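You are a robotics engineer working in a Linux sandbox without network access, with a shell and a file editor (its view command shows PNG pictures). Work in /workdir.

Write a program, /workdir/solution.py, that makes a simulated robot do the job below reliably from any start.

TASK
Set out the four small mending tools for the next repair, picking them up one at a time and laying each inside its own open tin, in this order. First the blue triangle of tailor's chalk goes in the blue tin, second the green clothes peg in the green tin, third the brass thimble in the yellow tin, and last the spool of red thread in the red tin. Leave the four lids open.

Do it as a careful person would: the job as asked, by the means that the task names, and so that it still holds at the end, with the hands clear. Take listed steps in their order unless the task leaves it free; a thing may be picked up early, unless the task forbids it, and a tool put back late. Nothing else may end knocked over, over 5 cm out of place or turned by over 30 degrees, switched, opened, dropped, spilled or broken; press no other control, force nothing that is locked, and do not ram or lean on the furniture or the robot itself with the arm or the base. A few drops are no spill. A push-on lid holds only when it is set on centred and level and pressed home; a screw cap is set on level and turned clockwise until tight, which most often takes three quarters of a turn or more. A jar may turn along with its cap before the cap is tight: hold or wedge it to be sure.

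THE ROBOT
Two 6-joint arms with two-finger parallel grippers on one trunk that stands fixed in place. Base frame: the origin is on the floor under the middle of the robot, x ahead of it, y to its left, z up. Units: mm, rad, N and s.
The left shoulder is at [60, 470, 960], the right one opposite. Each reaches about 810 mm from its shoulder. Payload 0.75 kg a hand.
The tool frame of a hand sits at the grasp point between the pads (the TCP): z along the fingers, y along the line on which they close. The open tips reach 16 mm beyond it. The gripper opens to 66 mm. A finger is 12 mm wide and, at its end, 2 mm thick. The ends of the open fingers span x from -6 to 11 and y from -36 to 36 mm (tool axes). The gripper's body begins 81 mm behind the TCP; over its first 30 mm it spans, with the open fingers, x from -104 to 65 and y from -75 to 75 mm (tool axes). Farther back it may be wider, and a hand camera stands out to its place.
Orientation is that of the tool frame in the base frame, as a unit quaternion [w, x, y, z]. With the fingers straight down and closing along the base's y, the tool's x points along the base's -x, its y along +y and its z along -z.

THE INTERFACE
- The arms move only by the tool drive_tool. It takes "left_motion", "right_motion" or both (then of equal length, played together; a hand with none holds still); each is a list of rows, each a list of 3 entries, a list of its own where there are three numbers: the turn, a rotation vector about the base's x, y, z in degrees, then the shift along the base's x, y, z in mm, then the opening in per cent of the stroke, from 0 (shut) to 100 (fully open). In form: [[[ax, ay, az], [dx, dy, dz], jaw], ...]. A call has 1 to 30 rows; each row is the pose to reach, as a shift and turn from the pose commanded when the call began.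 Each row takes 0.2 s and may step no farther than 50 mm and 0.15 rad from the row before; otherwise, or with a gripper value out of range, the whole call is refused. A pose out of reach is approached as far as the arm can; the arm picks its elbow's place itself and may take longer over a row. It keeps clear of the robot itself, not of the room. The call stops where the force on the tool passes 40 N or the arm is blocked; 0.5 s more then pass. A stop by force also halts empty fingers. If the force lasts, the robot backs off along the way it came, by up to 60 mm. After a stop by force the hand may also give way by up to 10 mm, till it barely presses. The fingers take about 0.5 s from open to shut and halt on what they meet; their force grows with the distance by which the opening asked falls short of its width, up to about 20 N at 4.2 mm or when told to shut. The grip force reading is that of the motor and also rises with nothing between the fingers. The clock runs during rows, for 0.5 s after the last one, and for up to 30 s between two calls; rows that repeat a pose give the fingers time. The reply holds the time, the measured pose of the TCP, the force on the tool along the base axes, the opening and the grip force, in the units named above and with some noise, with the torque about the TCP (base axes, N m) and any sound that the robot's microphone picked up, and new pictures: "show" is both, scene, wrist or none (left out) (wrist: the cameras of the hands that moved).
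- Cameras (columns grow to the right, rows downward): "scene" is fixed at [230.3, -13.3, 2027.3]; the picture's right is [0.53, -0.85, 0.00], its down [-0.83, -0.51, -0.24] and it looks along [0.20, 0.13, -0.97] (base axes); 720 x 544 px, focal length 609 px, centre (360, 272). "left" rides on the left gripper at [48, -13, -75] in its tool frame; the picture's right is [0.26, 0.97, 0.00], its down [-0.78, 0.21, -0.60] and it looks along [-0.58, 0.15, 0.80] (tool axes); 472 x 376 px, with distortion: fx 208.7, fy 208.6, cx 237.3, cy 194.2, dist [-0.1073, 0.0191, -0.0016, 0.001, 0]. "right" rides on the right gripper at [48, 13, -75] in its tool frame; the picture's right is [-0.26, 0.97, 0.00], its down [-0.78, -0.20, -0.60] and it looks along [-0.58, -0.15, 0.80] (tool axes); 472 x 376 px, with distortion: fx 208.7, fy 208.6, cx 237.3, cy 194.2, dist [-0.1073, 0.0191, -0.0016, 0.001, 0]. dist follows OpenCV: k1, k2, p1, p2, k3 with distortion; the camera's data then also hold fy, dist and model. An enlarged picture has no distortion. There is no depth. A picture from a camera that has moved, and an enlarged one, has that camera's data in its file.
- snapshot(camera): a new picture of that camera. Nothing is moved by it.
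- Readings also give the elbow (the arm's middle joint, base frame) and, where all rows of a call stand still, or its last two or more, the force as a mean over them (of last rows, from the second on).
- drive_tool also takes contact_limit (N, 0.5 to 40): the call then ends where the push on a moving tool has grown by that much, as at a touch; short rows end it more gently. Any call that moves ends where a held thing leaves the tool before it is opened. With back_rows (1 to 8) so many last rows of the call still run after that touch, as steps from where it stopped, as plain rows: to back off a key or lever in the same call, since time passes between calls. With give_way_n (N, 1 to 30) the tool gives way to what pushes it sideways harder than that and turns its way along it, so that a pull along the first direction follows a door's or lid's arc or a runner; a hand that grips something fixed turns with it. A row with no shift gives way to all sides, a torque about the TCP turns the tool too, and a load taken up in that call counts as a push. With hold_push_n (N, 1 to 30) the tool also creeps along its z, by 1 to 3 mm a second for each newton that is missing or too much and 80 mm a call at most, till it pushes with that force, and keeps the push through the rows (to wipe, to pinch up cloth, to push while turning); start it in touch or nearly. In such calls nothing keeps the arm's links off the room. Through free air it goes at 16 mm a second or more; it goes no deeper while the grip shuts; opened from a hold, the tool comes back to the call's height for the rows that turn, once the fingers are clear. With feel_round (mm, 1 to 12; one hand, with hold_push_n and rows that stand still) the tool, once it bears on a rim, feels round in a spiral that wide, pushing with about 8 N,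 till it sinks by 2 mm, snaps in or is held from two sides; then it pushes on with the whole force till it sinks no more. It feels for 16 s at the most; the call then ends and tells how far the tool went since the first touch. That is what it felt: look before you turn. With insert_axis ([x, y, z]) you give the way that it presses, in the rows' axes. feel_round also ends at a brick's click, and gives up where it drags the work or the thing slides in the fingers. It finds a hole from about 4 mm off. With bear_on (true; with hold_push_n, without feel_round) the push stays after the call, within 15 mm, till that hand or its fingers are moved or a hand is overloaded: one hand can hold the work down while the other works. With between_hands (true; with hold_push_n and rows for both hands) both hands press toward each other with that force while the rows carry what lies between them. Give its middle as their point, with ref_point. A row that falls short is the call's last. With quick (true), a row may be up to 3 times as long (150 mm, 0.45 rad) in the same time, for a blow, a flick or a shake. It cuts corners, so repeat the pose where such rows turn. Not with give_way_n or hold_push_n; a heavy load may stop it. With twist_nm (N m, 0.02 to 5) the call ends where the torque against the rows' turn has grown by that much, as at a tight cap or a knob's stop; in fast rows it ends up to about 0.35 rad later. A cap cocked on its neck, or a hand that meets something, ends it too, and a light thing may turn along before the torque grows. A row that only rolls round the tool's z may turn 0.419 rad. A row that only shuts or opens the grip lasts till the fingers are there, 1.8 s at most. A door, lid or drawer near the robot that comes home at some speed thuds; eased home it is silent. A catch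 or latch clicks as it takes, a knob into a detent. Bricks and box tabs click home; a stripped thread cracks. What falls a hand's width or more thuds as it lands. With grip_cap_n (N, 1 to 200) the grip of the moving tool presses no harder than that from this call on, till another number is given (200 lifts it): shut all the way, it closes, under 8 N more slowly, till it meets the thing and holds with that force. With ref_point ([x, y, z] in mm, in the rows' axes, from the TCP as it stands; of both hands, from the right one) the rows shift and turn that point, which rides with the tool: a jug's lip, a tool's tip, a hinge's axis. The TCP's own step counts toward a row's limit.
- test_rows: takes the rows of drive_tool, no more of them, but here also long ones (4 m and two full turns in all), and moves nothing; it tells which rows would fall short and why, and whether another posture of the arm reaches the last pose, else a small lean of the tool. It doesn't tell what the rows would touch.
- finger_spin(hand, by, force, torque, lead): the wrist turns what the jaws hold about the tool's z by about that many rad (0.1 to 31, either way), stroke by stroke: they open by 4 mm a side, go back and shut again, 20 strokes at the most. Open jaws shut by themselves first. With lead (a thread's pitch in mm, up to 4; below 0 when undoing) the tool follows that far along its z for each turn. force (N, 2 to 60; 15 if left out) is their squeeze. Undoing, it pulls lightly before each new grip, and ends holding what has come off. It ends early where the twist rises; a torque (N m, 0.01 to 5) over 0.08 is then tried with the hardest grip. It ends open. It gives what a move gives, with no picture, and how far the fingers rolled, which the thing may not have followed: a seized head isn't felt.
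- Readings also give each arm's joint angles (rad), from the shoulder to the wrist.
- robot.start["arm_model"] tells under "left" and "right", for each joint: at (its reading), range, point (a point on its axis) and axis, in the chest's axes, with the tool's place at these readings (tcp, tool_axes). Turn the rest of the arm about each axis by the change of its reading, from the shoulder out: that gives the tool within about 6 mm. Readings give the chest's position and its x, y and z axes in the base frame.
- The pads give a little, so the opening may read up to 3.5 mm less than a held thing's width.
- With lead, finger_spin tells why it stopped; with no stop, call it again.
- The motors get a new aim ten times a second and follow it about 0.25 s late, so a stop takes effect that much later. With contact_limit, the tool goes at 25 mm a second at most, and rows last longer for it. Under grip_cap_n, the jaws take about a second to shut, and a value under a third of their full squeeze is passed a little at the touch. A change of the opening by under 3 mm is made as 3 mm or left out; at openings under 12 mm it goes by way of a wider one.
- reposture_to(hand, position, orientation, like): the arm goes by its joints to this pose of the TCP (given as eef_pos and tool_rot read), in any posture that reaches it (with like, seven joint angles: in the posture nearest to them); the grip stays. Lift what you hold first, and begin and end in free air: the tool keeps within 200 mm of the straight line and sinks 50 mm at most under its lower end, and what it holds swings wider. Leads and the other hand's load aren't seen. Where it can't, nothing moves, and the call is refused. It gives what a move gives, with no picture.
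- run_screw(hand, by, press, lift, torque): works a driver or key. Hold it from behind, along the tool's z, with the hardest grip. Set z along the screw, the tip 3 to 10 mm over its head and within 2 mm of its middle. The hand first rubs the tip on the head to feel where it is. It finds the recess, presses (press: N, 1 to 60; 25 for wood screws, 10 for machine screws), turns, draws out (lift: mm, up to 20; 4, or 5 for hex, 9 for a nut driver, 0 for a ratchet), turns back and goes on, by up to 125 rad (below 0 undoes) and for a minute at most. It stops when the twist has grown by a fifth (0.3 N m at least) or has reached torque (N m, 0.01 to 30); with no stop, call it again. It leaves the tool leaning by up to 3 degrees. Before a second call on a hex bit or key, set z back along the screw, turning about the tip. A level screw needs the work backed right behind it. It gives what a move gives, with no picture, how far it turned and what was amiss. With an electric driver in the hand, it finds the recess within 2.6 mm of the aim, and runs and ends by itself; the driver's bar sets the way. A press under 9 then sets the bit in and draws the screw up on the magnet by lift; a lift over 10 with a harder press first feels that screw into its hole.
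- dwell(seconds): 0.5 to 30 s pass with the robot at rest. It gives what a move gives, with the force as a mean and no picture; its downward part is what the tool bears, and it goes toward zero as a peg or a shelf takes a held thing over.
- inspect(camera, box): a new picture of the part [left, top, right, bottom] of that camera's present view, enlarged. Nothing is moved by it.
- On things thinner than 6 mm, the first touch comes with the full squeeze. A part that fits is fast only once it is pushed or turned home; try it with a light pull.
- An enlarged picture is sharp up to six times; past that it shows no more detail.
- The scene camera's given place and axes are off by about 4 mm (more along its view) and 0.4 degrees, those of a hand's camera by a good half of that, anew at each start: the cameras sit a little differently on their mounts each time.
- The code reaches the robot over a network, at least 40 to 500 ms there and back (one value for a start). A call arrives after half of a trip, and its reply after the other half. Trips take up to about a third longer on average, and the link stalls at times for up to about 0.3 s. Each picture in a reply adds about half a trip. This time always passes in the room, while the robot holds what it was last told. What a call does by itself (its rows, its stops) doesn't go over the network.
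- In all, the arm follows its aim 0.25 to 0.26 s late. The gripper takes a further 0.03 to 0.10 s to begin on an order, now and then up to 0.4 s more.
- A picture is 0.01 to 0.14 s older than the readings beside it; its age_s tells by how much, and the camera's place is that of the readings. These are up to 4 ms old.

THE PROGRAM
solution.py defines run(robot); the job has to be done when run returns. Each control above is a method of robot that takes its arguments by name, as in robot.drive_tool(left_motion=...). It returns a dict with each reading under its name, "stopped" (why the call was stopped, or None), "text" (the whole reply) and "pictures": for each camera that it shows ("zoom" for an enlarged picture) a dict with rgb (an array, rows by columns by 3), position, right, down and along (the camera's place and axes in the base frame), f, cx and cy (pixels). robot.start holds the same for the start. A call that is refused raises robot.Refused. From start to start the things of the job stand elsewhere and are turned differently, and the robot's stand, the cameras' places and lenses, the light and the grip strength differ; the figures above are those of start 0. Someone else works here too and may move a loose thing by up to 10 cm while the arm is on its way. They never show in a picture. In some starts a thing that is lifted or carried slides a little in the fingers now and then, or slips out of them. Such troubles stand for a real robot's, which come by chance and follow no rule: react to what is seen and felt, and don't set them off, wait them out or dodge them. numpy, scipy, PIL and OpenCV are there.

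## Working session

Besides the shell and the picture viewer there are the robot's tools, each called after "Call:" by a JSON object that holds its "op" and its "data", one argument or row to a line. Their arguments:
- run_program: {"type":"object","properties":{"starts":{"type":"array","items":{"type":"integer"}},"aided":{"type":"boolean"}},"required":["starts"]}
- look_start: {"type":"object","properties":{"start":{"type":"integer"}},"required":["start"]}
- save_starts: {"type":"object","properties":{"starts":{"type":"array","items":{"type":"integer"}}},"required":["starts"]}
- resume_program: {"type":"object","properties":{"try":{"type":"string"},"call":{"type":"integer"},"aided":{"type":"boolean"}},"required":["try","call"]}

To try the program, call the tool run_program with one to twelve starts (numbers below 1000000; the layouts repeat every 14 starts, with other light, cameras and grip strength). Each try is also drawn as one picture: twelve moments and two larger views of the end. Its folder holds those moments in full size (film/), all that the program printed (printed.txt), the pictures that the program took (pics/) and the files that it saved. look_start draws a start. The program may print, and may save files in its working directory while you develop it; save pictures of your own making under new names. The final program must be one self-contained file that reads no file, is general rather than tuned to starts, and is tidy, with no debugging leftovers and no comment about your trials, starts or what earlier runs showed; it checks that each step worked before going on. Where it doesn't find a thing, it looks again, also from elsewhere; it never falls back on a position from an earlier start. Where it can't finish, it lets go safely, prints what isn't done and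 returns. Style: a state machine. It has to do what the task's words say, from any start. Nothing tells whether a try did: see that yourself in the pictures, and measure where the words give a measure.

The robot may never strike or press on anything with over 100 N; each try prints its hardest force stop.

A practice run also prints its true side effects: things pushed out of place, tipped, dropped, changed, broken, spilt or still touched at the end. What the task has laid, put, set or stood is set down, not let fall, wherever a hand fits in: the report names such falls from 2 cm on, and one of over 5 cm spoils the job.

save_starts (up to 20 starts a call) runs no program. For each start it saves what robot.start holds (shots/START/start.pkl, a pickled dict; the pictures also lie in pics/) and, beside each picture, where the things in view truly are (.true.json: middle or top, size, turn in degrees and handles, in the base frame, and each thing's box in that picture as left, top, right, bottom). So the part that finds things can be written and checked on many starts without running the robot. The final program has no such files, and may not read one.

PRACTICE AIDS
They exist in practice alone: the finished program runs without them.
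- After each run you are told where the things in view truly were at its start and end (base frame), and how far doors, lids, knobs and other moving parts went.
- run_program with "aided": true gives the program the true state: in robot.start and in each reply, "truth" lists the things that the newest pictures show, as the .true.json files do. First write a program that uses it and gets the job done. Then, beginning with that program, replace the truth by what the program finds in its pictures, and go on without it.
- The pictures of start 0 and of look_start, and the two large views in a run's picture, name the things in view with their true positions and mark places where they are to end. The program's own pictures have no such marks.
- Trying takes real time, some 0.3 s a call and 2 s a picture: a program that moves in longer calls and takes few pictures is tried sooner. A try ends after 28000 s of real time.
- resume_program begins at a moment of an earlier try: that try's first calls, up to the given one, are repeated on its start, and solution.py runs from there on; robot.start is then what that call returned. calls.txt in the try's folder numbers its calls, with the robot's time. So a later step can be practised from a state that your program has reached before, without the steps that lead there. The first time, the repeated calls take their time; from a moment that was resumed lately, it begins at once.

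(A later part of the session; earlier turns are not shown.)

```bash
cd /workdir && cat src/p1_shapes.py src/p2_vision.py
```

```text
"""Lays four mending tools into their four open tins, one after the other.

The scene camera finds the tins and the tools. The hand cameras guide the last
centimetres, since the arms are not quite where they are read. Heights are
settled by touch. Units are mm and rad; poses are 4 x 4 matrices.
"""
from dataclasses import dataclass, replace
from functools import lru_cache

import cv2
import numpy as np
from scipy.ndimage import map_coordinates
from scipy.optimize import minimize
from scipy.spatial.transform import Rotation

DEG = np.pi / 180


# ---------------------------------------------------------------- geometry

def pose_of(position=(0, 0, 0), turn=(0, 0, 0)):
    """The pose, or poses, with this position and rotation vector."""
    turn = Rotation.from_rotvec(turn).as_matrix()
    position = np.asarray(position, float)
    pose = np.zeros(np.broadcast_shapes(position.shape[:-1], turn.shape[:-2]) + (4, 4))
    pose[..., :3, :3] = turn
    pose[..., :3, 3] = position
    pose[..., 3, 3] = 1
    return pose


def carry(pose, points):
    """Points given in the frame of a pose (or of many), in the outer frame."""
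    return np.asarray(points, float) @ np.swapaxes(pose[..., :3, :3], -1, -2) + pose[..., None, :3, 3]


def inverse(pose):
    return np.linalg.inv(pose)


def turn_between(start, end):
    return Rotation.from_matrix(end[:3, :3] @ start[:3, :3].T).as_rotvec()


def wrap(angle):
    return (angle + np.pi) % (2 * np.pi) - np.pi


def unit(vectors):
    return vectors / np.maximum(np.linalg.norm(vectors, axis=-1, keepdims=True), 1e-9)


def ring(radius, z, count=16):
    angle = np.arange(count) * 2 * np.pi / count
    return np.c_[radius * np.cos(angle), radius * np.sin(angle), np.full(count, z)]


def prism(outline, low, high):
    return np.array([(x, y, z) for x, y in outline for z in (low, high)], float)


def along(start, end, count):
    """Points spread evenly over a line, short of its ends."""
    share = (np.arange(count)[:, None] + 0.5) / count
    return np.asarray(start) * (1 - share) + np.asarray(end) * share


# -------------------------------------------------------------------- tins
# A tin's frame lies on the counter under its middle, with x toward the hinge.

TIN_HALF = np.array([45.0, 65.0])
TIN_CORNER = 12.0
TIN_WALL = 2.5
TIN_FOOT = 5.0
TIN_FLOOR = 4.0
TIN_HEIGHT = 60.0
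# The open lid's frame lies at the foot of its inner face, with z up the lid.
LID = pose_of((49.3, 0, 62.0), (0, 15 * DEG, 0))
LID_HALF_WIDTH = 66.0
LID_LENGTH = 91.0
LID_THICKNESS = 3.0
CLASP_LENGTH = 10.0


def tin_outline():
    """Points round the outside of a tin's wall, and its outward normals there."""
    points, normals = [], []
    straight = TIN_HALF - TIN_CORNER
    corners = [straight * signs for signs in ((1, 1), (-1, 1), (-1, -1), (1, -1))]
    for k, corner in enumerate(corners):
        for angle in (k + np.array([0.25, 0.5, 0.75])) * np.pi / 2:
            normals.append((np.cos(angle), np.sin(angle)))
            points.append(corner)
        following = corners[(k + 1) % 4]
        for point in along(corner, following, int(np.linalg.norm(following - corner) / 6)):
            normals.append((-np.sin(k * np.pi / 2), np.cos(k * np.pi / 2)))
            points.append(point)
    normals = np.pad(normals, ((0, 0), (0, 1)))
    return np.pad(points, ((0, 0), (0, 1))) + TIN_CORNER * normals, normals


def lid_outline():
    """Points round a lid's inner face, with the edge's direction and the outward one."""
    corners = np.array([(0, -1, 0), (0, 1, 0), (0, 1, 1), (0, -1, 1)]) * (0, LID_HALF_WIDTH, LID_LENGTH)
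    points, tangents = [], []
    for start, end in zip(corners, np.roll(corners, -1, axis=0)):
        count = int(np.linalg.norm(end - start) / 8)
        points.append(along(start, end, count))
        tangents.append(np.tile(unit(end - start), (count, 1)))
    tangents = np.vstack(tangents)
    normals = np.cross(tangents, (1, 0, 0))
    return carry(LID, np.vstack(points)), tangents @ LID[:3, :3].T, normals @ LID[:3, :3].T


WALL_POINTS, WALL_NORMALS = tin_outline()
LID_POINTS, LID_TANGENTS, LID_NORMALS = lid_outline()
TIN_BODY = prism(WALL_POINTS[:, :2], 0, TIN_HEIGHT)
TIN_LID = carry(LID, prism([(x, y) for x in (0, LID_THICKNESS) for y in (-LID_HALF_WIDTH, LID_HALF_WIDTH)],
                           0, LID_LENGTH))


def beyond_wall(points):
    """How far points in a tin's frame lie outside its wall, seen from above."""
    x = np.abs(points[..., 0]) - (TIN_HALF[0] - TIN_CORNER)
    y = np.abs(points[..., 1]) - (TIN_HALF[1] - TIN_CORNER)
    return outside(x, y) - TIN_CORNER


def outside(first, second):
    """The signed distance from a corner, given those from its two faces."""
    return np.hypot(np.maximum(first, 0), np.maximum(second, 0)) + np.minimum(np.maximum(first, second), 0)


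@dataclass
class Tin:
    colour: str
    pose: np.ndarray

    def holds(self, point):
        return beyond_wall(carry(inverse(self.pose), [point]))[0] < 0


# ------------------------------------------------------------------- tools

@dataclass(frozen=True, eq=False)
class Shape:
    """One way in which a tool can rest, with its frame on the ground under it."""
    points: np.ndarray      # corners of its convex hull
    headings: tuple         # directions across which the jaws may close; none if it is round
    period: float           # the turn after which it looks the same; 0 if it is round
    width: float            # between the jaws
    span: float             # what the open jaws have to pass
    grip_height: float      # of the fingertips; 0 where they go down to the ground
    grip_range: tuple       # where along its x the jaws may take it
    steady_tilt: float      # the tilt from which it settles back when let go

    @property
    def height(self):
        return self.points[:, 2].max()


def on_its_side(points, tilt=0.0):
    """The hull of a round tool that lies along x."""
    lying = carry(pose_of(turn=(0, np.pi / 2 + tilt, 0)), points)
    return lying - ((lying[:, 0].min() + lying[:, 0].max()) / 2, 0, lying[:, 2].min())


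@dataclass(frozen=True, eq=False)
class Tool:
    name: str
    look: str
    tin: str
    shapes: tuple


THIMBLE = np.vstack([ring(9.5, 0), ring(9.5, 2), ring(7.2, 16), ring(4, 21)])
SPOOL = np.vstack([ring(14, 0), ring(14, 45)])
ACROSS = (np.pi / 2, -np.pi / 2)
TOOLS = (
    Tool("tailor's chalk", "blue", "blue", (
        Shape(prism([(0, 26), (22.5, -13), (-22.5, -13)], 0, 7),
              tuple(np.pi / 2 + np.arange(6) * np.pi / 3), 2 * np.pi / 3, 39, 39, 0, (0, 0), 15 * DEG),)),
    Tool("clothes peg", "green", "green", (
        Shape(prism([(-36, 8.7), (-36, -8.7), (36, -5.3), (36, 5.3)], 0, 10),
              ACROSS, 2 * np.pi, 13, 17, 0, (2, 12), 15 * DEG),)),
    Tool("thimble", "brass", "yellow", (
        Shape(THIMBLE, (), 0, 18, 19, 5, (0, 0), 15 * DEG),
        Shape(on_its_side(THIMBLE, 9 * DEG), ACROSS, 2 * np.pi, 17, 19, 0, (-2, -2), 30 * DEG))),
    Tool("thread spool", "spool", "red", (
        Shape(SPOOL, (), 0, 24, 28, 20, (0, 0), 6 * DEG),
        Shape(on_its_side(SPOOL), ACROSS, np.pi, 24, 28, 7, (0, 0), 20 * DEG))),
)


@dataclass
class Sighting:
    """A tool as it was last seen."""
    tool: Tool
    shape: Shape
    pose: np.ndarray
    match: float = 0.0

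    @property
    def position(self):
        return self.pose[:3, 3]

    @property
    def yaw(self):
        return np.arctan2(self.pose[1, 0], self.pose[0, 0])


# -------------------------------------------------------------------- hand
# All in the tool frame. The grip point lies between the fingertips.

STROKE = 66.0
GRIP_POINT = np.array([3.0, 0.0, 16.5])
# Cuts through a finger: z, least and greatest x, inner and outer y beyond half the opening.
FINGER_CUTS = np.array([
    (16.5, -1.5, 8.5, 0.3, 3.0), (0, -7.5, 12, 2, 10), (-20, -15, 16.5, 4, 19), (-35, -22, 20, 5.5, 25),
    (-42, -24, 27, 6, 27), (-50, -27, 29, 7, 28), (-58, -23, 24, 8, 28), (-72, -20, 21, 8, 28)])


def finger_points(opening, levels=FINGER_CUTS[:, 0]):
    """The corners of both fingers at these levels, as 2 x n x 3."""
    cuts = FINGER_CUTS[::-1]
    back, front, inner, outer = (np.interp(levels, cuts[:, 0], cuts[:, k]) for k in range(1, 5))
    finger = np.vstack([np.c_[x, y + opening / 2, levels] for x in (back, front) for y in (inner, outer)])
    return np.array([finger, finger * (1, -1, 1)])


def finger_edges(opening):
    """Points on the fingers' outline as the hand camera sees it, and its direction there."""
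    lines = (((15.1, 16, -15), (8.3, 3.8, 16.5), 10), ((8.3, 0.3, 16.5), (-1.4, 0.3, 16.5), 4),
             ((-1.4, 0.3, 16.5), (-15.9, 4.35, -25), 10))
    points = np.vstack([along(*line) for line in lines]) + (0, opening / 2, 0)
    tangents = np.vstack([np.tile(unit(np.subtract(end, start)), (count, 1)) for start, end, count in lines])
    return np.vstack([points, points * (1, -1, 1)]), np.vstack([tangents, tangents * (1, -1, 1)])
# ------------------------------------------------------------------ seeing

class View:
    """A picture, made that of a pinhole camera and freed of its colour cast."""

    def __init__(self, picture):
        rgb = np.asarray(picture["rgb"], np.float32)
        height, width = rgb.shape[:2]
        self.focal = float(picture["f"])
        self.centre = np.array([picture["cx"], picture["cy"]], float)
        self.clear = np.ones((height, width), np.uint8)
        if picture.get("dist") is not None:
            lens = np.array([[self.focal, 0, self.centre[0]],
                             [0, picture.get("fy", self.focal), self.centre[1]], [0, 0, 1]])
            border = np.array([width, height]) // 12
            self.centre += border
            plain = np.array([[self.focal, 0, self.centre[0]], [0, self.focal, self.centre[1]], [0, 0, 1]])
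            maps = cv2.initUndistortRectifyMap(lens, np.asarray(picture["dist"], float), None, plain,
                                               (width + 2 * int(border[0]), height + 2 * int(border[1])),
                                               cv2.CV_32FC1)
            rgb = cv2.remap(rgb, *maps, cv2.INTER_LINEAR, borderMode=cv2.BORDER_REPLICATE)
            self.clear = cv2.remap(self.clear, *maps, cv2.INTER_NEAREST)
        self.rgb = rgb / self.cast(rgb)
        self.pose = np.eye(4)
        axes = np.array([picture["right"], picture["down"], picture["along"]], float).T
        self.pose[:3, :3] = Rotation.from_matrix(axes).as_matrix()
        self.pose[:3, 3] = picture["position"]

    @staticmethod
    def cast(rgb):
        """The tint of what is nearly grey."""
        pixels = rgb[::4, ::4].reshape(-1, 3)
        top = pixels.max(axis=1)
        grey = pixels[(top - pixels.min(axis=1) < 0.4 * top) & (top > 20) & (top < 220)]
        if len(grey) < 0.1 * len(pixels):
            return np.ones(3, np.float32)
        return np.median(grey / grey.mean(axis=1, keepdims=True), axis=0)

    @property
    def eye(self):
        return self.pose[:3, 3]

    def local(self, points):
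        return (points - self.eye) @ self.pose[:3, :3]

    def project(self, points):
        local = self.local(np.asarray(points, float))
        return self.focal * local[..., :2] / np.maximum(local[..., 2:], 1.0) + self.centre

    def on_level(self, pixels, z):
        """Where the rays through these pixels meet a level plane."""
        slopes = (np.asarray(pixels, float) - self.centre) / self.focal
        rays = np.concatenate([slopes, np.ones_like(slopes[..., :1])], axis=-1) @ self.pose[:3, :3].T
        return self.eye + rays * (z - self.eye[2]) / np.minimum(rays[..., 2:], -1e-3)

    def scale(self, point):
        """Pixels to the mm at a point."""
        return self.focal / max(self.local(np.asarray(point, float))[2], 1.0)

    def normals(self, points, tangents):
        direction = unit(self.project(points + tangents) - self.project(points))
        return direction[:, ::-1] * (-1, 1)

    def outline(self, points):
        """The outline of a convex body, as far as it lies before the camera."""
        depth = self.local(points)[:, 2] - 10
        before, behind = depth > 0, depth <= 0
        if not before.any():
            return None
        if behind.any():
            share = (depth[before, None] / (depth[before, None] - depth[behind]))[..., None]
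            cut = points[before, None] * (1 - share) + points[behind] * share
            points = np.vstack([points[before], cut.reshape(-1, 3)])
        return cv2.convexHull(self.project(points).astype(np.float32))[:, 0]

    def cover(self, bodies, margin=0):
        """The pixels that these convex bodies cover, and a margin round them."""
        mask = np.zeros_like(self.clear)
        for body in bodies:
            outline = self.outline(body)
            if outline is not None:
                cv2.fillConvexPoly(mask, np.round(outline).astype(np.int32), 1)
        return grown(mask, margin)

    def hide(self, bodies, margin):
        self.clear = self.clear & (1 - self.cover(bodies, margin))

    def chroma(self, colour):
        red, green, blue = cv2.split(self.rgb)
        if colour == "yellow":
            return np.minimum(red, green) - blue - 0.5 * np.abs(red - green)
        if colour == "green":
            return green - np.maximum(red, blue)
        if colour == "blue":
            return blue - np.maximum(red, green)
        return red - np.maximum(green, blue) - np.abs(green - blue)


def grown(mask, margin):
    size = 2 * int(round(margin)) + 1
    return cv2.dilate(mask, cv2.getStructuringElement(cv2.MORPH_ELLIPSE, (size, size)))


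def sample(image, pixels, order=1):
    return map_coordinates(image, [pixels[..., 1], pixels[..., 0]], order=order, mode="constant")


def blobs(mask, least_area):
    """The connected parts of a mask as arrays of pixels, the largest first."""
    count, labels, stats, _ = cv2.connectedComponentsWithStats(mask.astype(np.uint8))
    for label in sorted(range(1, count), key=lambda k: -stats[k, cv2.CC_STAT_AREA]):
        if stats[label, cv2.CC_STAT_AREA] >= least_area:
            left, top, width, height = stats[label, :4]
            yield np.argwhere(labels[top:top + height, left:left + width] == label)[:, ::-1] + (left, top)


def blocks(pose, low, high, eye, points):
    """Whether a box stands between the eye and each point."""
    start = carry(inverse(pose), [eye])
    way = carry(inverse(pose), points) - start
    way[np.abs(way) < 1e-6] = 1e-6
    first, second = (np.asarray(low) - start) / way, (np.asarray(high) - start) / way
    enter = np.minimum(first, second).max(axis=1)
    return (enter < np.maximum(first, second).min(axis=1)) & (enter > 0) & (enter < 0.97)


def tin_edges(view, tin, tins):
    """Points on a tin's visible edges, with the picture's directions toward their duller side."""
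    eye = carry(inverse(tin.pose), [view.eye])[0]
    facing = ((eye - WALL_POINTS) * WALL_NORMALS).sum(axis=1) > 0
    wall, normal, rim = WALL_POINTS[facing], WALL_NORMALS[facing], (0, 0, TIN_HEIGHT)
    behind = (((eye - LID_POINTS) * LID_NORMALS).sum(axis=1) > 0) == ((eye - LID[:3, 3]) @ LID[:3, 0] < 0)
    points = np.vstack([WALL_POINTS[~facing] + rim, wall + rim - TIN_WALL * normal, wall + (0, 0, TIN_FOOT),
                        LID_POINTS + np.outer(behind, LID_THICKNESS * LID[:3, 0])])
    outward = np.vstack([WALL_NORMALS[~facing], -normal, normal])
    tangents = np.vstack([np.cross(outward, (0, 0, 1)), LID_TANGENTS]) @ tin.pose[:3, :3].T
    outward = np.vstack([outward, LID_NORMALS]) @ tin.pose[:3, :3].T
    points = carry(tin.pose, points)
    visible = (view.local(points)[:, 2] > 20) & (sample(view.clear, view.project(points), 0) > 0)
    for other in tins:
        visible &= ~blocks(other.pose @ LID, (0, -LID_HALF_WIDTH, 0),
                           (LID_THICKNESS, LID_HALF_WIDTH, LID_LENGTH), view.eye, points)
        if other is not tin:
            visible &= ~blocks(other.pose, (*-TIN_HALF, 0), (*TIN_HALF, TIN_HEIGHT), view.eye, points)
    points, tangents, outward = points[visible], tangents[visible], outward[visible]
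    normals = view.normals(points, tangents)
    side = ((view.project(points + outward) - view.project(points)) * normals).sum(axis=1)
    return points, normals * np.sign(side)[:, None]


@dataclass
class Alignment:
    shift: np.ndarray       # three shifts and three turns about the pivot
    covariance: np.ndarray
    found: dict             # by colour: the share of the edge points that were found
    count: dict             # by colour: the edge points in view


def align_tins(view, tins, pivot, covariance, reach, others=()):
    """The rigid shift of the tins that lays their edges on those of the picture."""
    edges = [tin_edges(view, tin, [*tins, *others]) for tin in tins]
    points, normals = (np.vstack([edge[k] for edge in edges]) for k in (0, 1))
    owner = np.concatenate([np.full(len(edge[0]), k) for k, edge in enumerate(edges)])
    count = {tin.colour: len(edge[0]) for tin, edge in zip(tins, edges)}
    if len(points) < 25:
        return Alignment(np.zeros(6), covariance, dict.fromkeys(count, 0.0), count)
    images = [np.maximum(view.chroma(tin.colour), 0) for tin in tins]
    images = [image / max(np.percentile(image, 99.7), 30) for image in images]

    def profile(pixels, blur):
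        values = np.zeros(pixels.shape[:-1])
        for k, image in enumerate(images):
            if count[tins[k].colour]:
                values[owner == k] = sample(cv2.GaussianBlur(image, (0, 0), blur), pixels[owner == k])
        return values

    def pixels_at(shift):
        return view.project(carry(pose_of(pivot + shift[:3], shift[3:]), points - pivot))

    def slopes_at(shift):
        steps = np.diag([0.1] * 3 + [0.001] * 3)
        return np.stack([(pixels_at(shift + step) - pixels_at(shift)) / step.sum() for step in steps], axis=-1)

    # First the best of many guesses on a blurred picture, then edge by edge.
    shift, spread, stiffness = np.zeros(6), covariance * 1.5, np.linalg.inv(covariance)
    random = np.random.default_rng(0)
    base, slopes = pixels_at(shift), slopes_at(shift)
    for blur in np.array([0.5, 0.35, 0.25, 0.18]) * reach:
        guesses = np.vstack([shift, random.multivariate_normal(shift, spread, 500)])
        pixels = base[:, None] + np.swapaxes(slopes @ guesses.T, 1, 2)
        step = profile(pixels[:, :, None] + normals[:, None, None] * np.array([[-blur], [blur]]), blur / 2)
        score = (np.tanh(3 * (step[..., 0] - step[..., 1])) * sample(view.clear, pixels, 0)).mean(axis=0)
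        best = guesses[np.argsort(0.002 * ((guesses @ stiffness) * guesses).sum(axis=1) - score)[:25]]
        shift, spread = best[:8].mean(axis=0), 1.5 * np.cov(best.T) + 0.003 * covariance
    for width in (0.6 * reach, 0.4 * reach, 0.25 * reach, 3, 2, 2):
        offsets = np.arange(-2 * width - 1, 2 * width + 1.1, 0.25)
        pixels = pixels_at(shift)[:, None] + offsets[:, None] * normals[:, None]
        values = profile(pixels, 0.8)
        falls, offsets = (values[:, :-8] - values[:, 8:]) * sample(view.clear, pixels[:, 4:-4], 0), offsets[4:-4]
        peaks = (falls >= np.roll(falls, 1, axis=1)) & (falls > np.roll(falls, -1, axis=1))
        peaks[:, [0, -1]] = False
        best = (falls * peaks * np.exp(-0.5 * (offsets / width) ** 2)).argmax(axis=1)
        strength = np.clip((falls * peaks)[np.arange(len(best)), best] / 0.15, 0, 1)
        slopes, gaps, start = (slopes_at(shift) * normals[..., None]).sum(axis=1), offsets[best], shift
        for _ in range(5):
            misses = gaps - slopes @ (shift - start)
            weights = 0.15 * strength / (1 + (misses / (0.5 * width)) ** 2)
            information = stiffness + slopes.T @ (slopes * weights[:, None])
            shift = shift + np.linalg.solve(information, slopes.T @ (weights * misses) - stiffness @ shift)
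    hit = (np.abs(misses) < 1.5) & (strength > 0.3)
    found = {tin.colour: hit[owner == k].sum() / max(count[tin.colour], 1) for k, tin in enumerate(tins)}
    return Alignment(shift, np.linalg.inv(information), found, count)


def refit_tin(view, tin, others=(), height_doubt=0.01):
    """The tin where a fixed camera shows it, and how well it fits there."""
    for doubt in (1.0, 0.4):
        spread = np.array([8 * doubt, 8 * doubt, height_doubt, 1e-5, 1e-5, 6 * DEG * doubt])
        fit = align_tins(view, [tin], tin.pose[:3, 3], np.diag(spread ** 2),
                         max(10 * doubt * view.scale(tin.pose[:3, 3]), 4), others)
        pose = pose_of(turn=(0, 0, fit.shift[5])) @ tin.pose
        pose[:3, 3] = tin.pose[:3, 3] + fit.shift[:3]
        tin = Tin(tin.colour, pose)
    return tin, fit.found[tin.colour]


def find_tin(view, colour, level=None):
    """Searches the scene picture for a tin. The counter's level is found with it if not given."""
    chroma = cv2.GaussianBlur(view.chroma(colour), (0, 0), 1)
    mask = (chroma > 0.15 * view.rgb.max(axis=2) + 6).astype(np.uint8)
    mask = cv2.morphologyEx(mask, cv2.MORPH_CLOSE, np.ones((5, 5), np.uint8))
    guesses = []
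    for pixels in list(blobs(mask, 800))[:5]:
        blob = np.zeros_like(mask)
        blob[pixels[:, 1], pixels[:, 0]] = 1
        cv2.drawContours(blob, cv2.findContours(blob, cv2.RETR_EXTERNAL, cv2.CHAIN_APPROX_SIMPLE)[0], -1, 1, -1)
        middle = np.argwhere(blob)[:, ::-1].mean(axis=0)
        for yaw in np.arange(-180, 180, 15) * DEG:
            z = SHOULDER_HEIGHT if level is None else level
            pose = pose_of(view.on_level(middle, z + TIN_HEIGHT) - (0, 0, TIN_HEIGHT), (0, 0, yaw))
            for _ in range(3):
                cover = view.cover([carry(pose, TIN_BODY), carry(pose, TIN_LID)])
                moments = cv2.moments(cover)
                area = max(moments["m00"], 1)
                drawn = np.array([moments["m10"], moments["m01"]]) / area
                pose[:3, 3] += np.subtract(*view.on_level([middle, drawn], z + TIN_HEIGHT))
            guesses.append((np.count_nonzero(cover & blob) / np.count_nonzero(cover | blob), pose))
    guesses.sort(key=lambda guess: -guess[0])
    fits = [refit_tin(view, Tin(colour, pose), height_doubt=40 if level is None else 0.01)
            for _, pose in guesses[:4]]
    return max(fits, key=lambda fit: fit[1], default=(None, 0.0))


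SHOULDER_HEIGHT = 960.0
```

```bash
cd /workdir && cat src/p3_tools.py src/p4_plan.py
```

```text
def evidence_of(view, tool):
    """For each pixel, from -1 to 1, how much it looks like the tool rather than the counter."""
    rgb = cv2.GaussianBlur(view.rgb, (0, 0), 0.7)
    red, green, blue = cv2.split(rgb)
    bright = rgb.max(axis=2) + 25
    if tool.look == "blue":
        likeness = (blue - np.maximum(red, green)) / bright / 0.2
    elif tool.look == "green":
        likeness = (green - np.maximum(red, blue)) / bright / 0.13
    elif tool.look == "brass":
        likeness = (np.minimum(red, 1.3 * green) - blue) / bright / 0.3
    else:
        counter = np.median(bright[view.clear > 0]) - 25 if view.clear.any() else 50
        likeness = np.maximum((red - np.maximum(green, blue)) / bright / 0.18,
                              rgb.min(axis=2) / min(70 + 1.1 * counter, 200))
    return np.clip(3 * (likeness - 1), -1, 1)


class Silhouettes:
    """Scores the outlines of convex bodies against the evidence round a place in a picture."""

    def __init__(self, view, evidence, place, radius=75):
        self.view = view
        scale = view.scale(place)
        self.step = max(1, int(scale / 1.5))
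        self.scale = scale / self.step
        middle, size = view.project(place), np.array(evidence.shape[::-1])
        self.corner = np.clip(middle - radius * scale, 0, size - 2).astype(int)
        end = np.clip(middle + radius * scale, self.corner + 2, size).astype(int)
        window = np.s_[self.corner[1]:end[1]:self.step, self.corner[0]:end[0]:self.step]
        self.known = np.ascontiguousarray(view.clear[window])
        gap = 2 * int(round(5 * self.scale)) + 1
        evidence = np.where(self.known, evidence[window], -1).astype(np.float32)
        evidence = cv2.morphologyEx(evidence, cv2.MORPH_CLOSE,
                                    cv2.getStructuringElement(cv2.MORPH_ELLIPSE, (gap, gap)))
        self.evidence = evidence * self.known
        self.sums = np.pad(np.pad(self.evidence, 1).cumsum(axis=1), ((0, 0), (0, 1)), mode="edge")

    def outline(self, points):
        pixels = (self.view.project(points) - self.corner) / self.step
        return cv2.convexHull(pixels.astype(np.float32))[:, 0]

    def score(self, points):
        """The evidence inside the outline in square mm, summed along the outline."""
        outline = self.outline(points)
        outline = np.vstack([outline, outline[:1]])
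        length = np.r_[0, np.linalg.norm(np.diff(outline, axis=0), axis=1).cumsum()]
        stations = np.linspace(0, length[-1], 161)
        x, y = (np.interp(stations, length, outline[:, k]) for k in (0, 1))
        sums = map_coordinates(self.sums, [(y[1:] + y[:-1]) / 2 + 1, (x[1:] + x[:-1]) / 2 + 0.5],
                               order=1, mode="nearest")
        return sums @ np.diff(y) / self.scale ** 2

    def match(self, points):
        """How well outline and evidence overlap, from 0 to 1; 0 if the body is mostly hidden."""
        outline = self.outline(points)
        inside = np.zeros_like(self.known)
        cv2.fillConvexPoly(inside, np.round(outline * 16).astype(np.int32), 1, shift=4)
        found = (self.evidence > 0) & (grown(inside, 6 * self.scale) > 0)
        inside = (inside & self.known) > 0
        if inside.sum() < 0.3 * max(cv2.contourArea(outline), 1):
            return 0.0
        return (found & inside).sum() / (found | inside).sum()

    def best(self, body_at, start, steps):
        """The numbers near start for which body_at gives the best outline, and its score."""
        start = np.asarray(start, float)
        fit = minimize(lambda numbers: -self.score(body_at(numbers)), start, method="Nelder-Mead",
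                       options=dict(initial_simplex=np.vstack([start, start + np.diag(steps)]),
                                    xatol=0.1, fatol=0.5))
        return fit.x, -fit.fun


def fit_tool(view, evidence, tool, pixel, level):
    """The resting tool that best explains the blob at this pixel."""
    silhouettes = Silhouettes(view, evidence, view.on_level(pixel, level + 10))
    fits = []
    for shape in tool.shapes:
        def resting(numbers):
            return pose_of((numbers[0], numbers[1], level), (0, 0, numbers[2] * 2 * DEG))

        def body_at(numbers):
            return carry(resting(numbers), shape.points)

        place = view.on_level(pixel, level + shape.height / 2)
        starts = [(*place[:2], yaw / 2 / DEG) for yaw in np.arange(0, shape.period + 1e-6, 15 * DEG)]
        starts.sort(key=lambda numbers: -silhouettes.score(body_at(numbers)))
        for start in starts[:4]:
            numbers, score = silhouettes.best(body_at, start, (4, 4, 4))
            if not shape.period:
                numbers[2] = 0
                score *= 1.1 if score > 0 else 1
            fits.append((score, shape, resting(numbers)))
    _, shape, pose = max(fits, key=lambda fit: fit[0])
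    return Sighting(tool, shape, pose, silhouettes.match(carry(pose, shape.points)))


def spot_tool(view, evidence, tool, level, near, within):
    """What looks like the tool within a distance of a place, the likeliest first."""
    scale = view.scale((near[0], near[1], level))
    gap = 2 * int(round(2.5 * scale)) + 1
    mask = cv2.morphologyEx(((evidence > 0) & (view.clear > 0)).astype(np.uint8), cv2.MORPH_CLOSE,
                            np.ones((gap, gap), np.uint8))
    candidates = []
    for pixels in blobs(mask, 8):
        place = view.on_level(pixels.mean(axis=0), level + 10)
        area = cv2.contourArea(view.outline(tool.shapes[0].points + place - (0, 0, 10)))
        distance = np.linalg.norm(place[:2] - near[:2])
        if distance < within and 0.2 * area < len(pixels) < 3 * area:
            candidates.append((distance, pixels.mean(axis=0)))
    candidates.sort(key=lambda candidate: candidate[0])
    sightings = [fit_tool(view, evidence, tool, pixel, level) for _, pixel in candidates[:6]]
    return sorted(sightings, key=lambda seen: np.linalg.norm(seen.position[:2] - near[:2]) / 1500 - seen.match)


def tin_bodies(tins):
    return [carry(tin.pose, body) for tin in tins for body in (TIN_BODY, TIN_LID)]
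# ---------------------------------------------------------------- planning
# A stance is six numbers: the place of the grip point, the yaw of the hand, and
# its lean as a rotation vector about x and y.

FINGERS_DOWN = pose_of(turn=(0, np.pi, 0)) @ pose_of(-GRIP_POINT)
RELEASE_GAP = 9.0       # by which the jaws open to let go
APPROACH_GAP = 22.0     # by which they are wider than what they come down round
CARRY_GAP = 16.0        # between a carried tool and the tins' rims


def hand_pose(stance):
    """The pose of the tool frame at a stance, or at many."""
    stance = np.asarray(stance, float)
    zero = np.zeros(stance.shape[:-1])
    return (pose_of(stance[..., :3], np.stack([stance[..., 4], stance[..., 5], zero], axis=-1))
            @ pose_of(turn=np.stack([zero, zero, stance[..., 3]], axis=-1)) @ FINGERS_DOWN)


def stance_of(pose):
    pose = pose @ inverse(FINGERS_DOWN)
    up = pose[:3, 2]
    lean = unit(np.cross((0, 0, 1), up)) * np.arccos(np.clip(up[2], -1, 1))
    upright = pose_of(turn=-lean) @ pose
    return np.r_[pose[:3, 3], np.arctan2(upright[1, 0], upright[0, 0]), lean[:2]]


def raised(stance, height):
    return stance + np.array([0, 0, height, 0, 0, 0])


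def body_spheres(camera_y):
    """The gripper behind its fingers as spheres (x, y, z, radius): rail, camera, bracket, wrist."""
    rail = [(x, y, -76, 4) for x in (-16, 16) for y in np.linspace(-71, 71, 11)]
    rail += [(x, y, -93, 4) for x in (-16, 16) for y in (-71, 71)] + [(x, 0, -93, 5) for x in (-30, 30)]
    bracket = [(x, y, z, 6) for y in (-18, 0, 18) for x, z in ((-102, -101), (-110, -115), (-84, -110), (-75, -131))]
    wrist = [(0, 0, z, 36) for z in (-125, -160, -200)]
    return np.array(rail + bracket + wrist + [(54, camera_y * 1.15, -81, 13), (34, camera_y / 2, -86, 6)], float)


class Limb:
    """What an arm can reach, and by how much its hand is off from where it is read."""

    def __init__(self, start, side):
        model = start["arm_model"][side]
        points = np.array(model["point"], float) + start["chest position"]
        self.shoulder, elbow, wrist = points[1], points[3], points[5]
        self.upper = np.linalg.norm(elbow - self.shoulder)
        self.fore = np.linalg.norm(wrist - elbow)
        self.hand = np.linalg.norm(np.subtract(model["tcp"], model["point"][5]))
        self.twist_limit = np.abs(model["range"][6]).min()
        self.outward = np.sign(self.shoulder[1])
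        self.spheres = body_spheres(-13 * self.outward)
        self.error = np.zeros(6)

    def corrected(self, pose, sign=1):
        """The true pose for one that is read; with sign -1 the other way round."""
        grip = carry(pose, [GRIP_POINT])[..., 0, :]
        return pose_of(grip + sign * self.error[:3], sign * self.error[3:]) @ pose_of(-grip) @ pose

    def posture(self, pose):
        """For a pose as it is read: the wrist's distance and bearing, its bend and its twist."""
        finger, jaw = pose[..., :3, 2], pose[..., :3, 1]
        wrist = pose[..., :3, 3] - self.hand * finger - self.shoulder
        distance = np.linalg.norm(wrist, axis=-1)
        bearing = np.arctan2(wrist[..., 1], wrist[..., 0])
        cosine = (distance ** 2 + self.fore ** 2 - self.upper ** 2) / (2 * distance * self.fore)
        rise = np.arcsin(wrist[..., 2] / distance) - np.arccos(np.clip(cosine, -1, 1))
        forearm = np.stack([np.cos(rise) * np.cos(bearing), np.cos(rise) * np.sin(bearing), np.sin(rise)], -1)
        hinge = np.cross(forearm, finger)
        twist = np.arctan2(-(np.cross(hinge, jaw) * finger).sum(-1), (hinge * jaw).sum(-1))
        return distance, bearing, np.arccos(np.clip((forearm * finger).sum(-1), -1, 1)), twist

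    def unwound(self, stance):
        """The stance with the yaw that the wrist has to take to it, so that ways keep off its stop."""
        _, bearing, _, twist = self.posture(self.corrected(hand_pose(stance), -1))
        stance = np.array(stance, float)
        stance[3] = bearing + twist + wrap(stance[3] - bearing - twist)
        return stance

    def strain(self, pose):
        """A cost that grows as a true pose nears the arm's limits."""
        distance, _, bend, twist = self.posture(self.corrected(pose, -1))
        bend_limit = np.where(np.abs(twist) > 2, 1.75, 2.05)
        return (over(distance, self.upper + self.fore - 26, 4) + over(np.abs(twist), self.twist_limit - 0.3, 0.05)
                + over(bend, bend_limit, 0.04))


def over(value, limit, scale):
    return (np.maximum(value - limit, 0) / scale) ** 2


class Room:
    """What the hand has to keep clear of. Its fingers may enter the tin named as open."""

    def __init__(self, level, tins, things=(), opened=None):
        self.level, self.opened = level, opened
        self.boxes = [(tin.pose @ LID, (0, -LID_HALF_WIDTH, -10), (25, LID_HALF_WIDTH, LID_LENGTH + CLASP_LENGTH / 2))
                      for tin in tins]
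        self.boxes += [(tin.pose, (*-TIN_HALF, -100), (*TIN_HALF, TIN_HEIGHT)) for tin in tins if tin is not opened]
        self.boxes += [(thing.pose, thing.shape.points.min(axis=0) - (0, 0, 100), thing.shape.points.max(axis=0))
                       for thing in things]

    def distances(self, points, entering):
        """Of points in the base frame from the nearest obstacle; the first so many may enter."""
        flat = points.reshape(-1, 3).astype(np.float32)
        low, high = flat.min(axis=0) - 25, flat.max(axis=0) + 25
        nearest = np.full(len(flat), 40, np.float32)
        for pose, first, last in self.boxes:
            middle, half = np.add(first, last) / 2, np.subtract(last, first) / 2
            centre, extent = carry(pose, [middle])[0], np.abs(pose[:3, :3]) @ half
            if (centre + extent > low).all() and (centre - extent < high).all():
                x, y, z = (np.abs(pose[:3, :3].T.astype(np.float32) @ (flat - centre.astype(np.float32)).T)
                           - half.astype(np.float32)[:, None])
                nearest = np.minimum(nearest, outside(outside(x, y), z))
        nearest = nearest.reshape(points.shape[:-1])
        height = points[..., 2] - self.level
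        nearest[..., entering:] = np.minimum(nearest[..., entering:], height[..., entering:] - 10)
        if self.opened is not None:
            wall = beyond_wall((points - self.opened.pose[:3, 3]) @ self.opened.pose[:3, :3])
            wall[..., :entering] = -wall[..., :entering] - TIN_WALL
            nearest = np.minimum(nearest, outside(wall, height - TIN_HEIGHT))
        return nearest

    def gaps(self, limb, pose, opening, load=None):
        """The least gaps of the two fingers, of the rest of the gripper and of its load (tool frame)."""
        fingers = finger_hull(round(opening))
        parts = [carry(pose, fingers[0]), carry(pose, fingers[1])]
        if load is not None:
            parts.append(carry(pose, load))
        parts.append(carry(pose, limb.spheres[:, :3]))
        starts = np.cumsum([0] + [part.shape[-2] for part in parts[:-1]])
        distances = self.distances(np.concatenate(parts, axis=-2), starts[-1])
        distances[..., starts[-1]:] -= limb.spheres[:, 3]
        return np.minimum.reduceat(distances, starts, axis=-1)

    def cost(self, limb, pose, opening, load=None):
        gaps = self.gaps(limb, pose, opening, load)
        return 50 * np.exp(np.minimum(-gaps / 4, 12)).sum(axis=-1) + limb.strain(pose)


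@lru_cache(maxsize=None)
def finger_hull(opening):
    """Points on the outer edges of both fingers, with the inner corners of their thick part."""
    levels = np.r_[16.5, 8, 0, np.arange(-8, -60, -6), -66]
    points = finger_points(opening, levels).reshape(2, 4, len(levels), 3)
    return np.concatenate([points[:, 1], points[:, 3], points[:, 0, 5:11:2], points[:, 2, 5:11:2]], axis=1)


def optimise(cost, start, spread, rounds=30, count=90):
    """The numbers near start with the least cost, by sampling, and that cost."""
    random = np.random.default_rng(0)
    start, spread = np.asarray(start, float), np.asarray(spread, float)
    best = mean = np.zeros(len(start))
    covariance = np.eye(len(start))
    for _ in range(rounds):
        guesses = np.vstack([best, random.multivariate_normal(mean, covariance, count)])
        costs = cost(start + guesses * spread)
        elite = guesses[np.argsort(costs)[:count // 6]]
        covariance = 0.6 * covariance + 0.4 * (elite - mean).T @ (elite - mean) / len(elite)
        best, mean = elite[0], elite.mean(axis=0)
    return start + best * spread, costs.min()


def grasp_stance(seen, heading, pitch, offset):
    """The stance, or stances, in which the jaws close on a tool across this heading of its own."""
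    heading, pitch, offset = np.broadcast_arrays(heading, pitch, offset)
    across = np.stack([np.cos(heading), np.sin(heading)], axis=-1)
    reach = across @ seen.shape.points[:, :2].T
    middle = across * (reach.max(axis=-1) + reach.min(axis=-1))[..., None] / 2
    height = np.maximum(seen.shape.grip_height, 5 * np.abs(np.sin(pitch)))
    place = np.stack([middle[..., 0] + offset, middle[..., 1], height], axis=-1)
    jaw = heading + seen.yaw
    angles = np.stack([jaw - np.pi / 2, pitch * np.cos(jaw), pitch * np.sin(jaw)], axis=-1)
    return np.concatenate([place @ seen.pose[:3, :3].T + seen.position, angles], axis=-1)


def lowest(pose, opening, load):
    """The height of what is lowest, be it the load or a fingertip."""
    tips = carry(pose, finger_points(opening, FINGER_CUTS[:1, 0]).reshape(-1, 3))[..., 2].min(axis=-1)
    return tips if load is None else np.minimum(tips, carry(pose, load)[..., 2].min(axis=-1))


def set_down_stance(tin, shape, held, numbers):
    """The stance for x, y, drop, yaw and lean, where a load with no drop just meets the tin's floor."""
    stance = np.array(numbers, float)
    drop = np.maximum(stance[..., 2], 0)
    stance[..., 2] = 0
    stance[..., 2] = (tin.pose[2, 3] + TIN_FLOOR + drop
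                      - lowest(hand_pose(stance), shape.width, carry(held, shape.points)))
    return stance


def set_down_cost(limb, room, shape, held, numbers):
    """How poor a way to set down this is; held is the tool's pose in the tool frame."""
    tin, load = room.opened, carry(held, shape.points)
    stance = set_down_stance(tin, shape, held, numbers)
    pose, opening = hand_pose(stance), shape.span + RELEASE_GAP
    resting = pose @ held
    fall = carry(resting, [shape.points.mean(axis=0)])[..., 0, 2] - shape.points[:, 2].mean() - room.level - TIN_FLOOR
    tilt = np.arccos(np.clip(resting[..., 2, 2], -1, 1))
    return (room.cost(limb, pose, opening, load) + 0.3 * limb.strain(hand_pose(raised(stance, 25)))
            + fall + over(fall, 12, 2) + over(tilt, 0, 10 * DEG) + over(tilt, shape.steady_tilt, 3 * DEG)
            + over(-numbers[..., 2], 0, 5))


def set_down_start(limb, tin):
    """A first guess for setting down, with the long bracket away from the lid, and its spread."""
    away = -tin.pose[:3, 0]
    yaw = np.arctan2(away[1], away[0]) + limb.outward * 8 * DEG
    return (np.r_[tin.pose[:2, 3], 0, yaw, np.cross((0, 0, 1), away)[:2] * 15 * DEG],
            np.array([8, 8, 5, 10 * DEG, 8 * DEG, 8 * DEG]))


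@dataclass
class Plan:
    heading: float
    pitch: float
    offset: float
    opening: float
    set_down: np.ndarray
    cost: float

    def stance(self, seen):
        return grasp_stance(seen, self.heading, self.pitch, self.offset)


def plan_grasp(limb, seen, round_tool, round_tin):
    """The grasp that is best both where the tool lies and for setting it down in its tin."""
    shape = seen.shape
    headings = shape.headings or tuple(np.arange(4) * np.pi / 2)
    start, spread = set_down_start(limb, round_tin.opened)

    def taking(numbers, opening):
        stance = grasp_stance(seen, numbers[:, 0], numbers[:, 1], numbers[:, 2])
        return stance, (round_tool.cost(limb, hand_pose(stance), opening)
                        + limb.strain(hand_pose(raised(stance, shape.height + 15 - shape.grip_height)))
                        + over(np.abs(numbers[:, 1]), 15 * DEG, 8 * DEG) + over(np.abs(numbers[:, 1]), 33 * DEG, DEG)
                        + over(np.abs(numbers[:, 2] - np.mean(shape.grip_range)), np.ptp(shape.grip_range) / 2, 0.5))

    def both(numbers, opening):
        stance, cost = taking(numbers, opening)
        held = inverse(hand_pose(stance)) @ seen.pose
        return cost + set_down_cost(limb, round_tin, shape, held, numbers[:, 3:])

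    choices = []
    for heading in headings:
        for gap, toll in ((APPROACH_GAP, 0), (APPROACH_GAP / 2, 6)):
            opening = min(shape.span + gap, STROKE)
            first = [heading, 15 * DEG, np.mean(shape.grip_range)]
            freedom = [0 if shape.headings else 25 * DEG, 10 * DEG, np.ptp(shape.grip_range) / 2]
            first, cost = optimise(lambda numbers: taking(numbers, opening)[1]
                                   + over(-numbers[:, 1], -15 * DEG, 6 * DEG), first, freedom, 8, 36)
            choices.append((cost + toll, toll, opening, first, freedom))
    plans = []
    for _, toll, opening, first, freedom in sorted(choices, key=lambda choice: choice[0])[:3]:
        numbers, cost = optimise(lambda numbers: both(numbers, opening), np.r_[first, start],
                                 np.r_[freedom, spread], 40)
        plans.append(Plan(*numbers[:3], opening, numbers[3:], cost + toll))
    return min(plans, key=lambda plan: plan.cost)


def climb(limb, room, stance, opening, load, straight=0.0):
    """Stances that lead up from this one till all is above the rims; the first stretch is straight."""
    stances = [stance, raised(stance, straight)] if straight else [stance]
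    top = room.level + TIN_HEIGHT + CARRY_GAP
    scales = np.array([3, 3, 1, 4 * DEG, 2.5 * DEG, 2.5 * DEG])
    while (missing := top - lowest(hand_pose(stances[-1]), opening, load)) > 1:
        above = raised(stances[-1], missing / np.ceil(missing / 16))

        def cost(guesses):
            return room.cost(limb, hand_pose(guesses), opening, load) + (((guesses - above) / scales) ** 2).sum(-1) / 2

        stances.append(optimise(cost, above, scales * (1, 1, 0, 1, 1, 1), 14, 48)[0])
    return stances


def route(limb, room, start, goal, opening, load=None):
    """Stances that lead from one to another above the rims: straight, or by way of a third."""
    start, goal = limb.unwound(start), limb.unwound(goal)
    share = np.linspace(0, 1, 8)[1:, None]
    scales = np.array([25, 25, 15, 25 * DEG, 10 * DEG, 10 * DEG])
    middle = (start + goal) / 2

    def cost(vias):
        vias = vias[:, None]
        way = np.concatenate([start + share * (vias - start), goal + share[:-1] * (vias - goal)], axis=1)
        return (room.cost(limb, hand_pose(way), opening, load).max(axis=1)
                + (((vias[:, 0] - middle) / scales) ** 2).sum(axis=-1))

    ends = room.cost(limb, hand_pose([start, goal]), opening, load).max()
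    if cost(middle[None])[0] < ends + 2:
        return [goal]
    return [optimise(cost, middle, scales, 14, 42)[0], goal]
```

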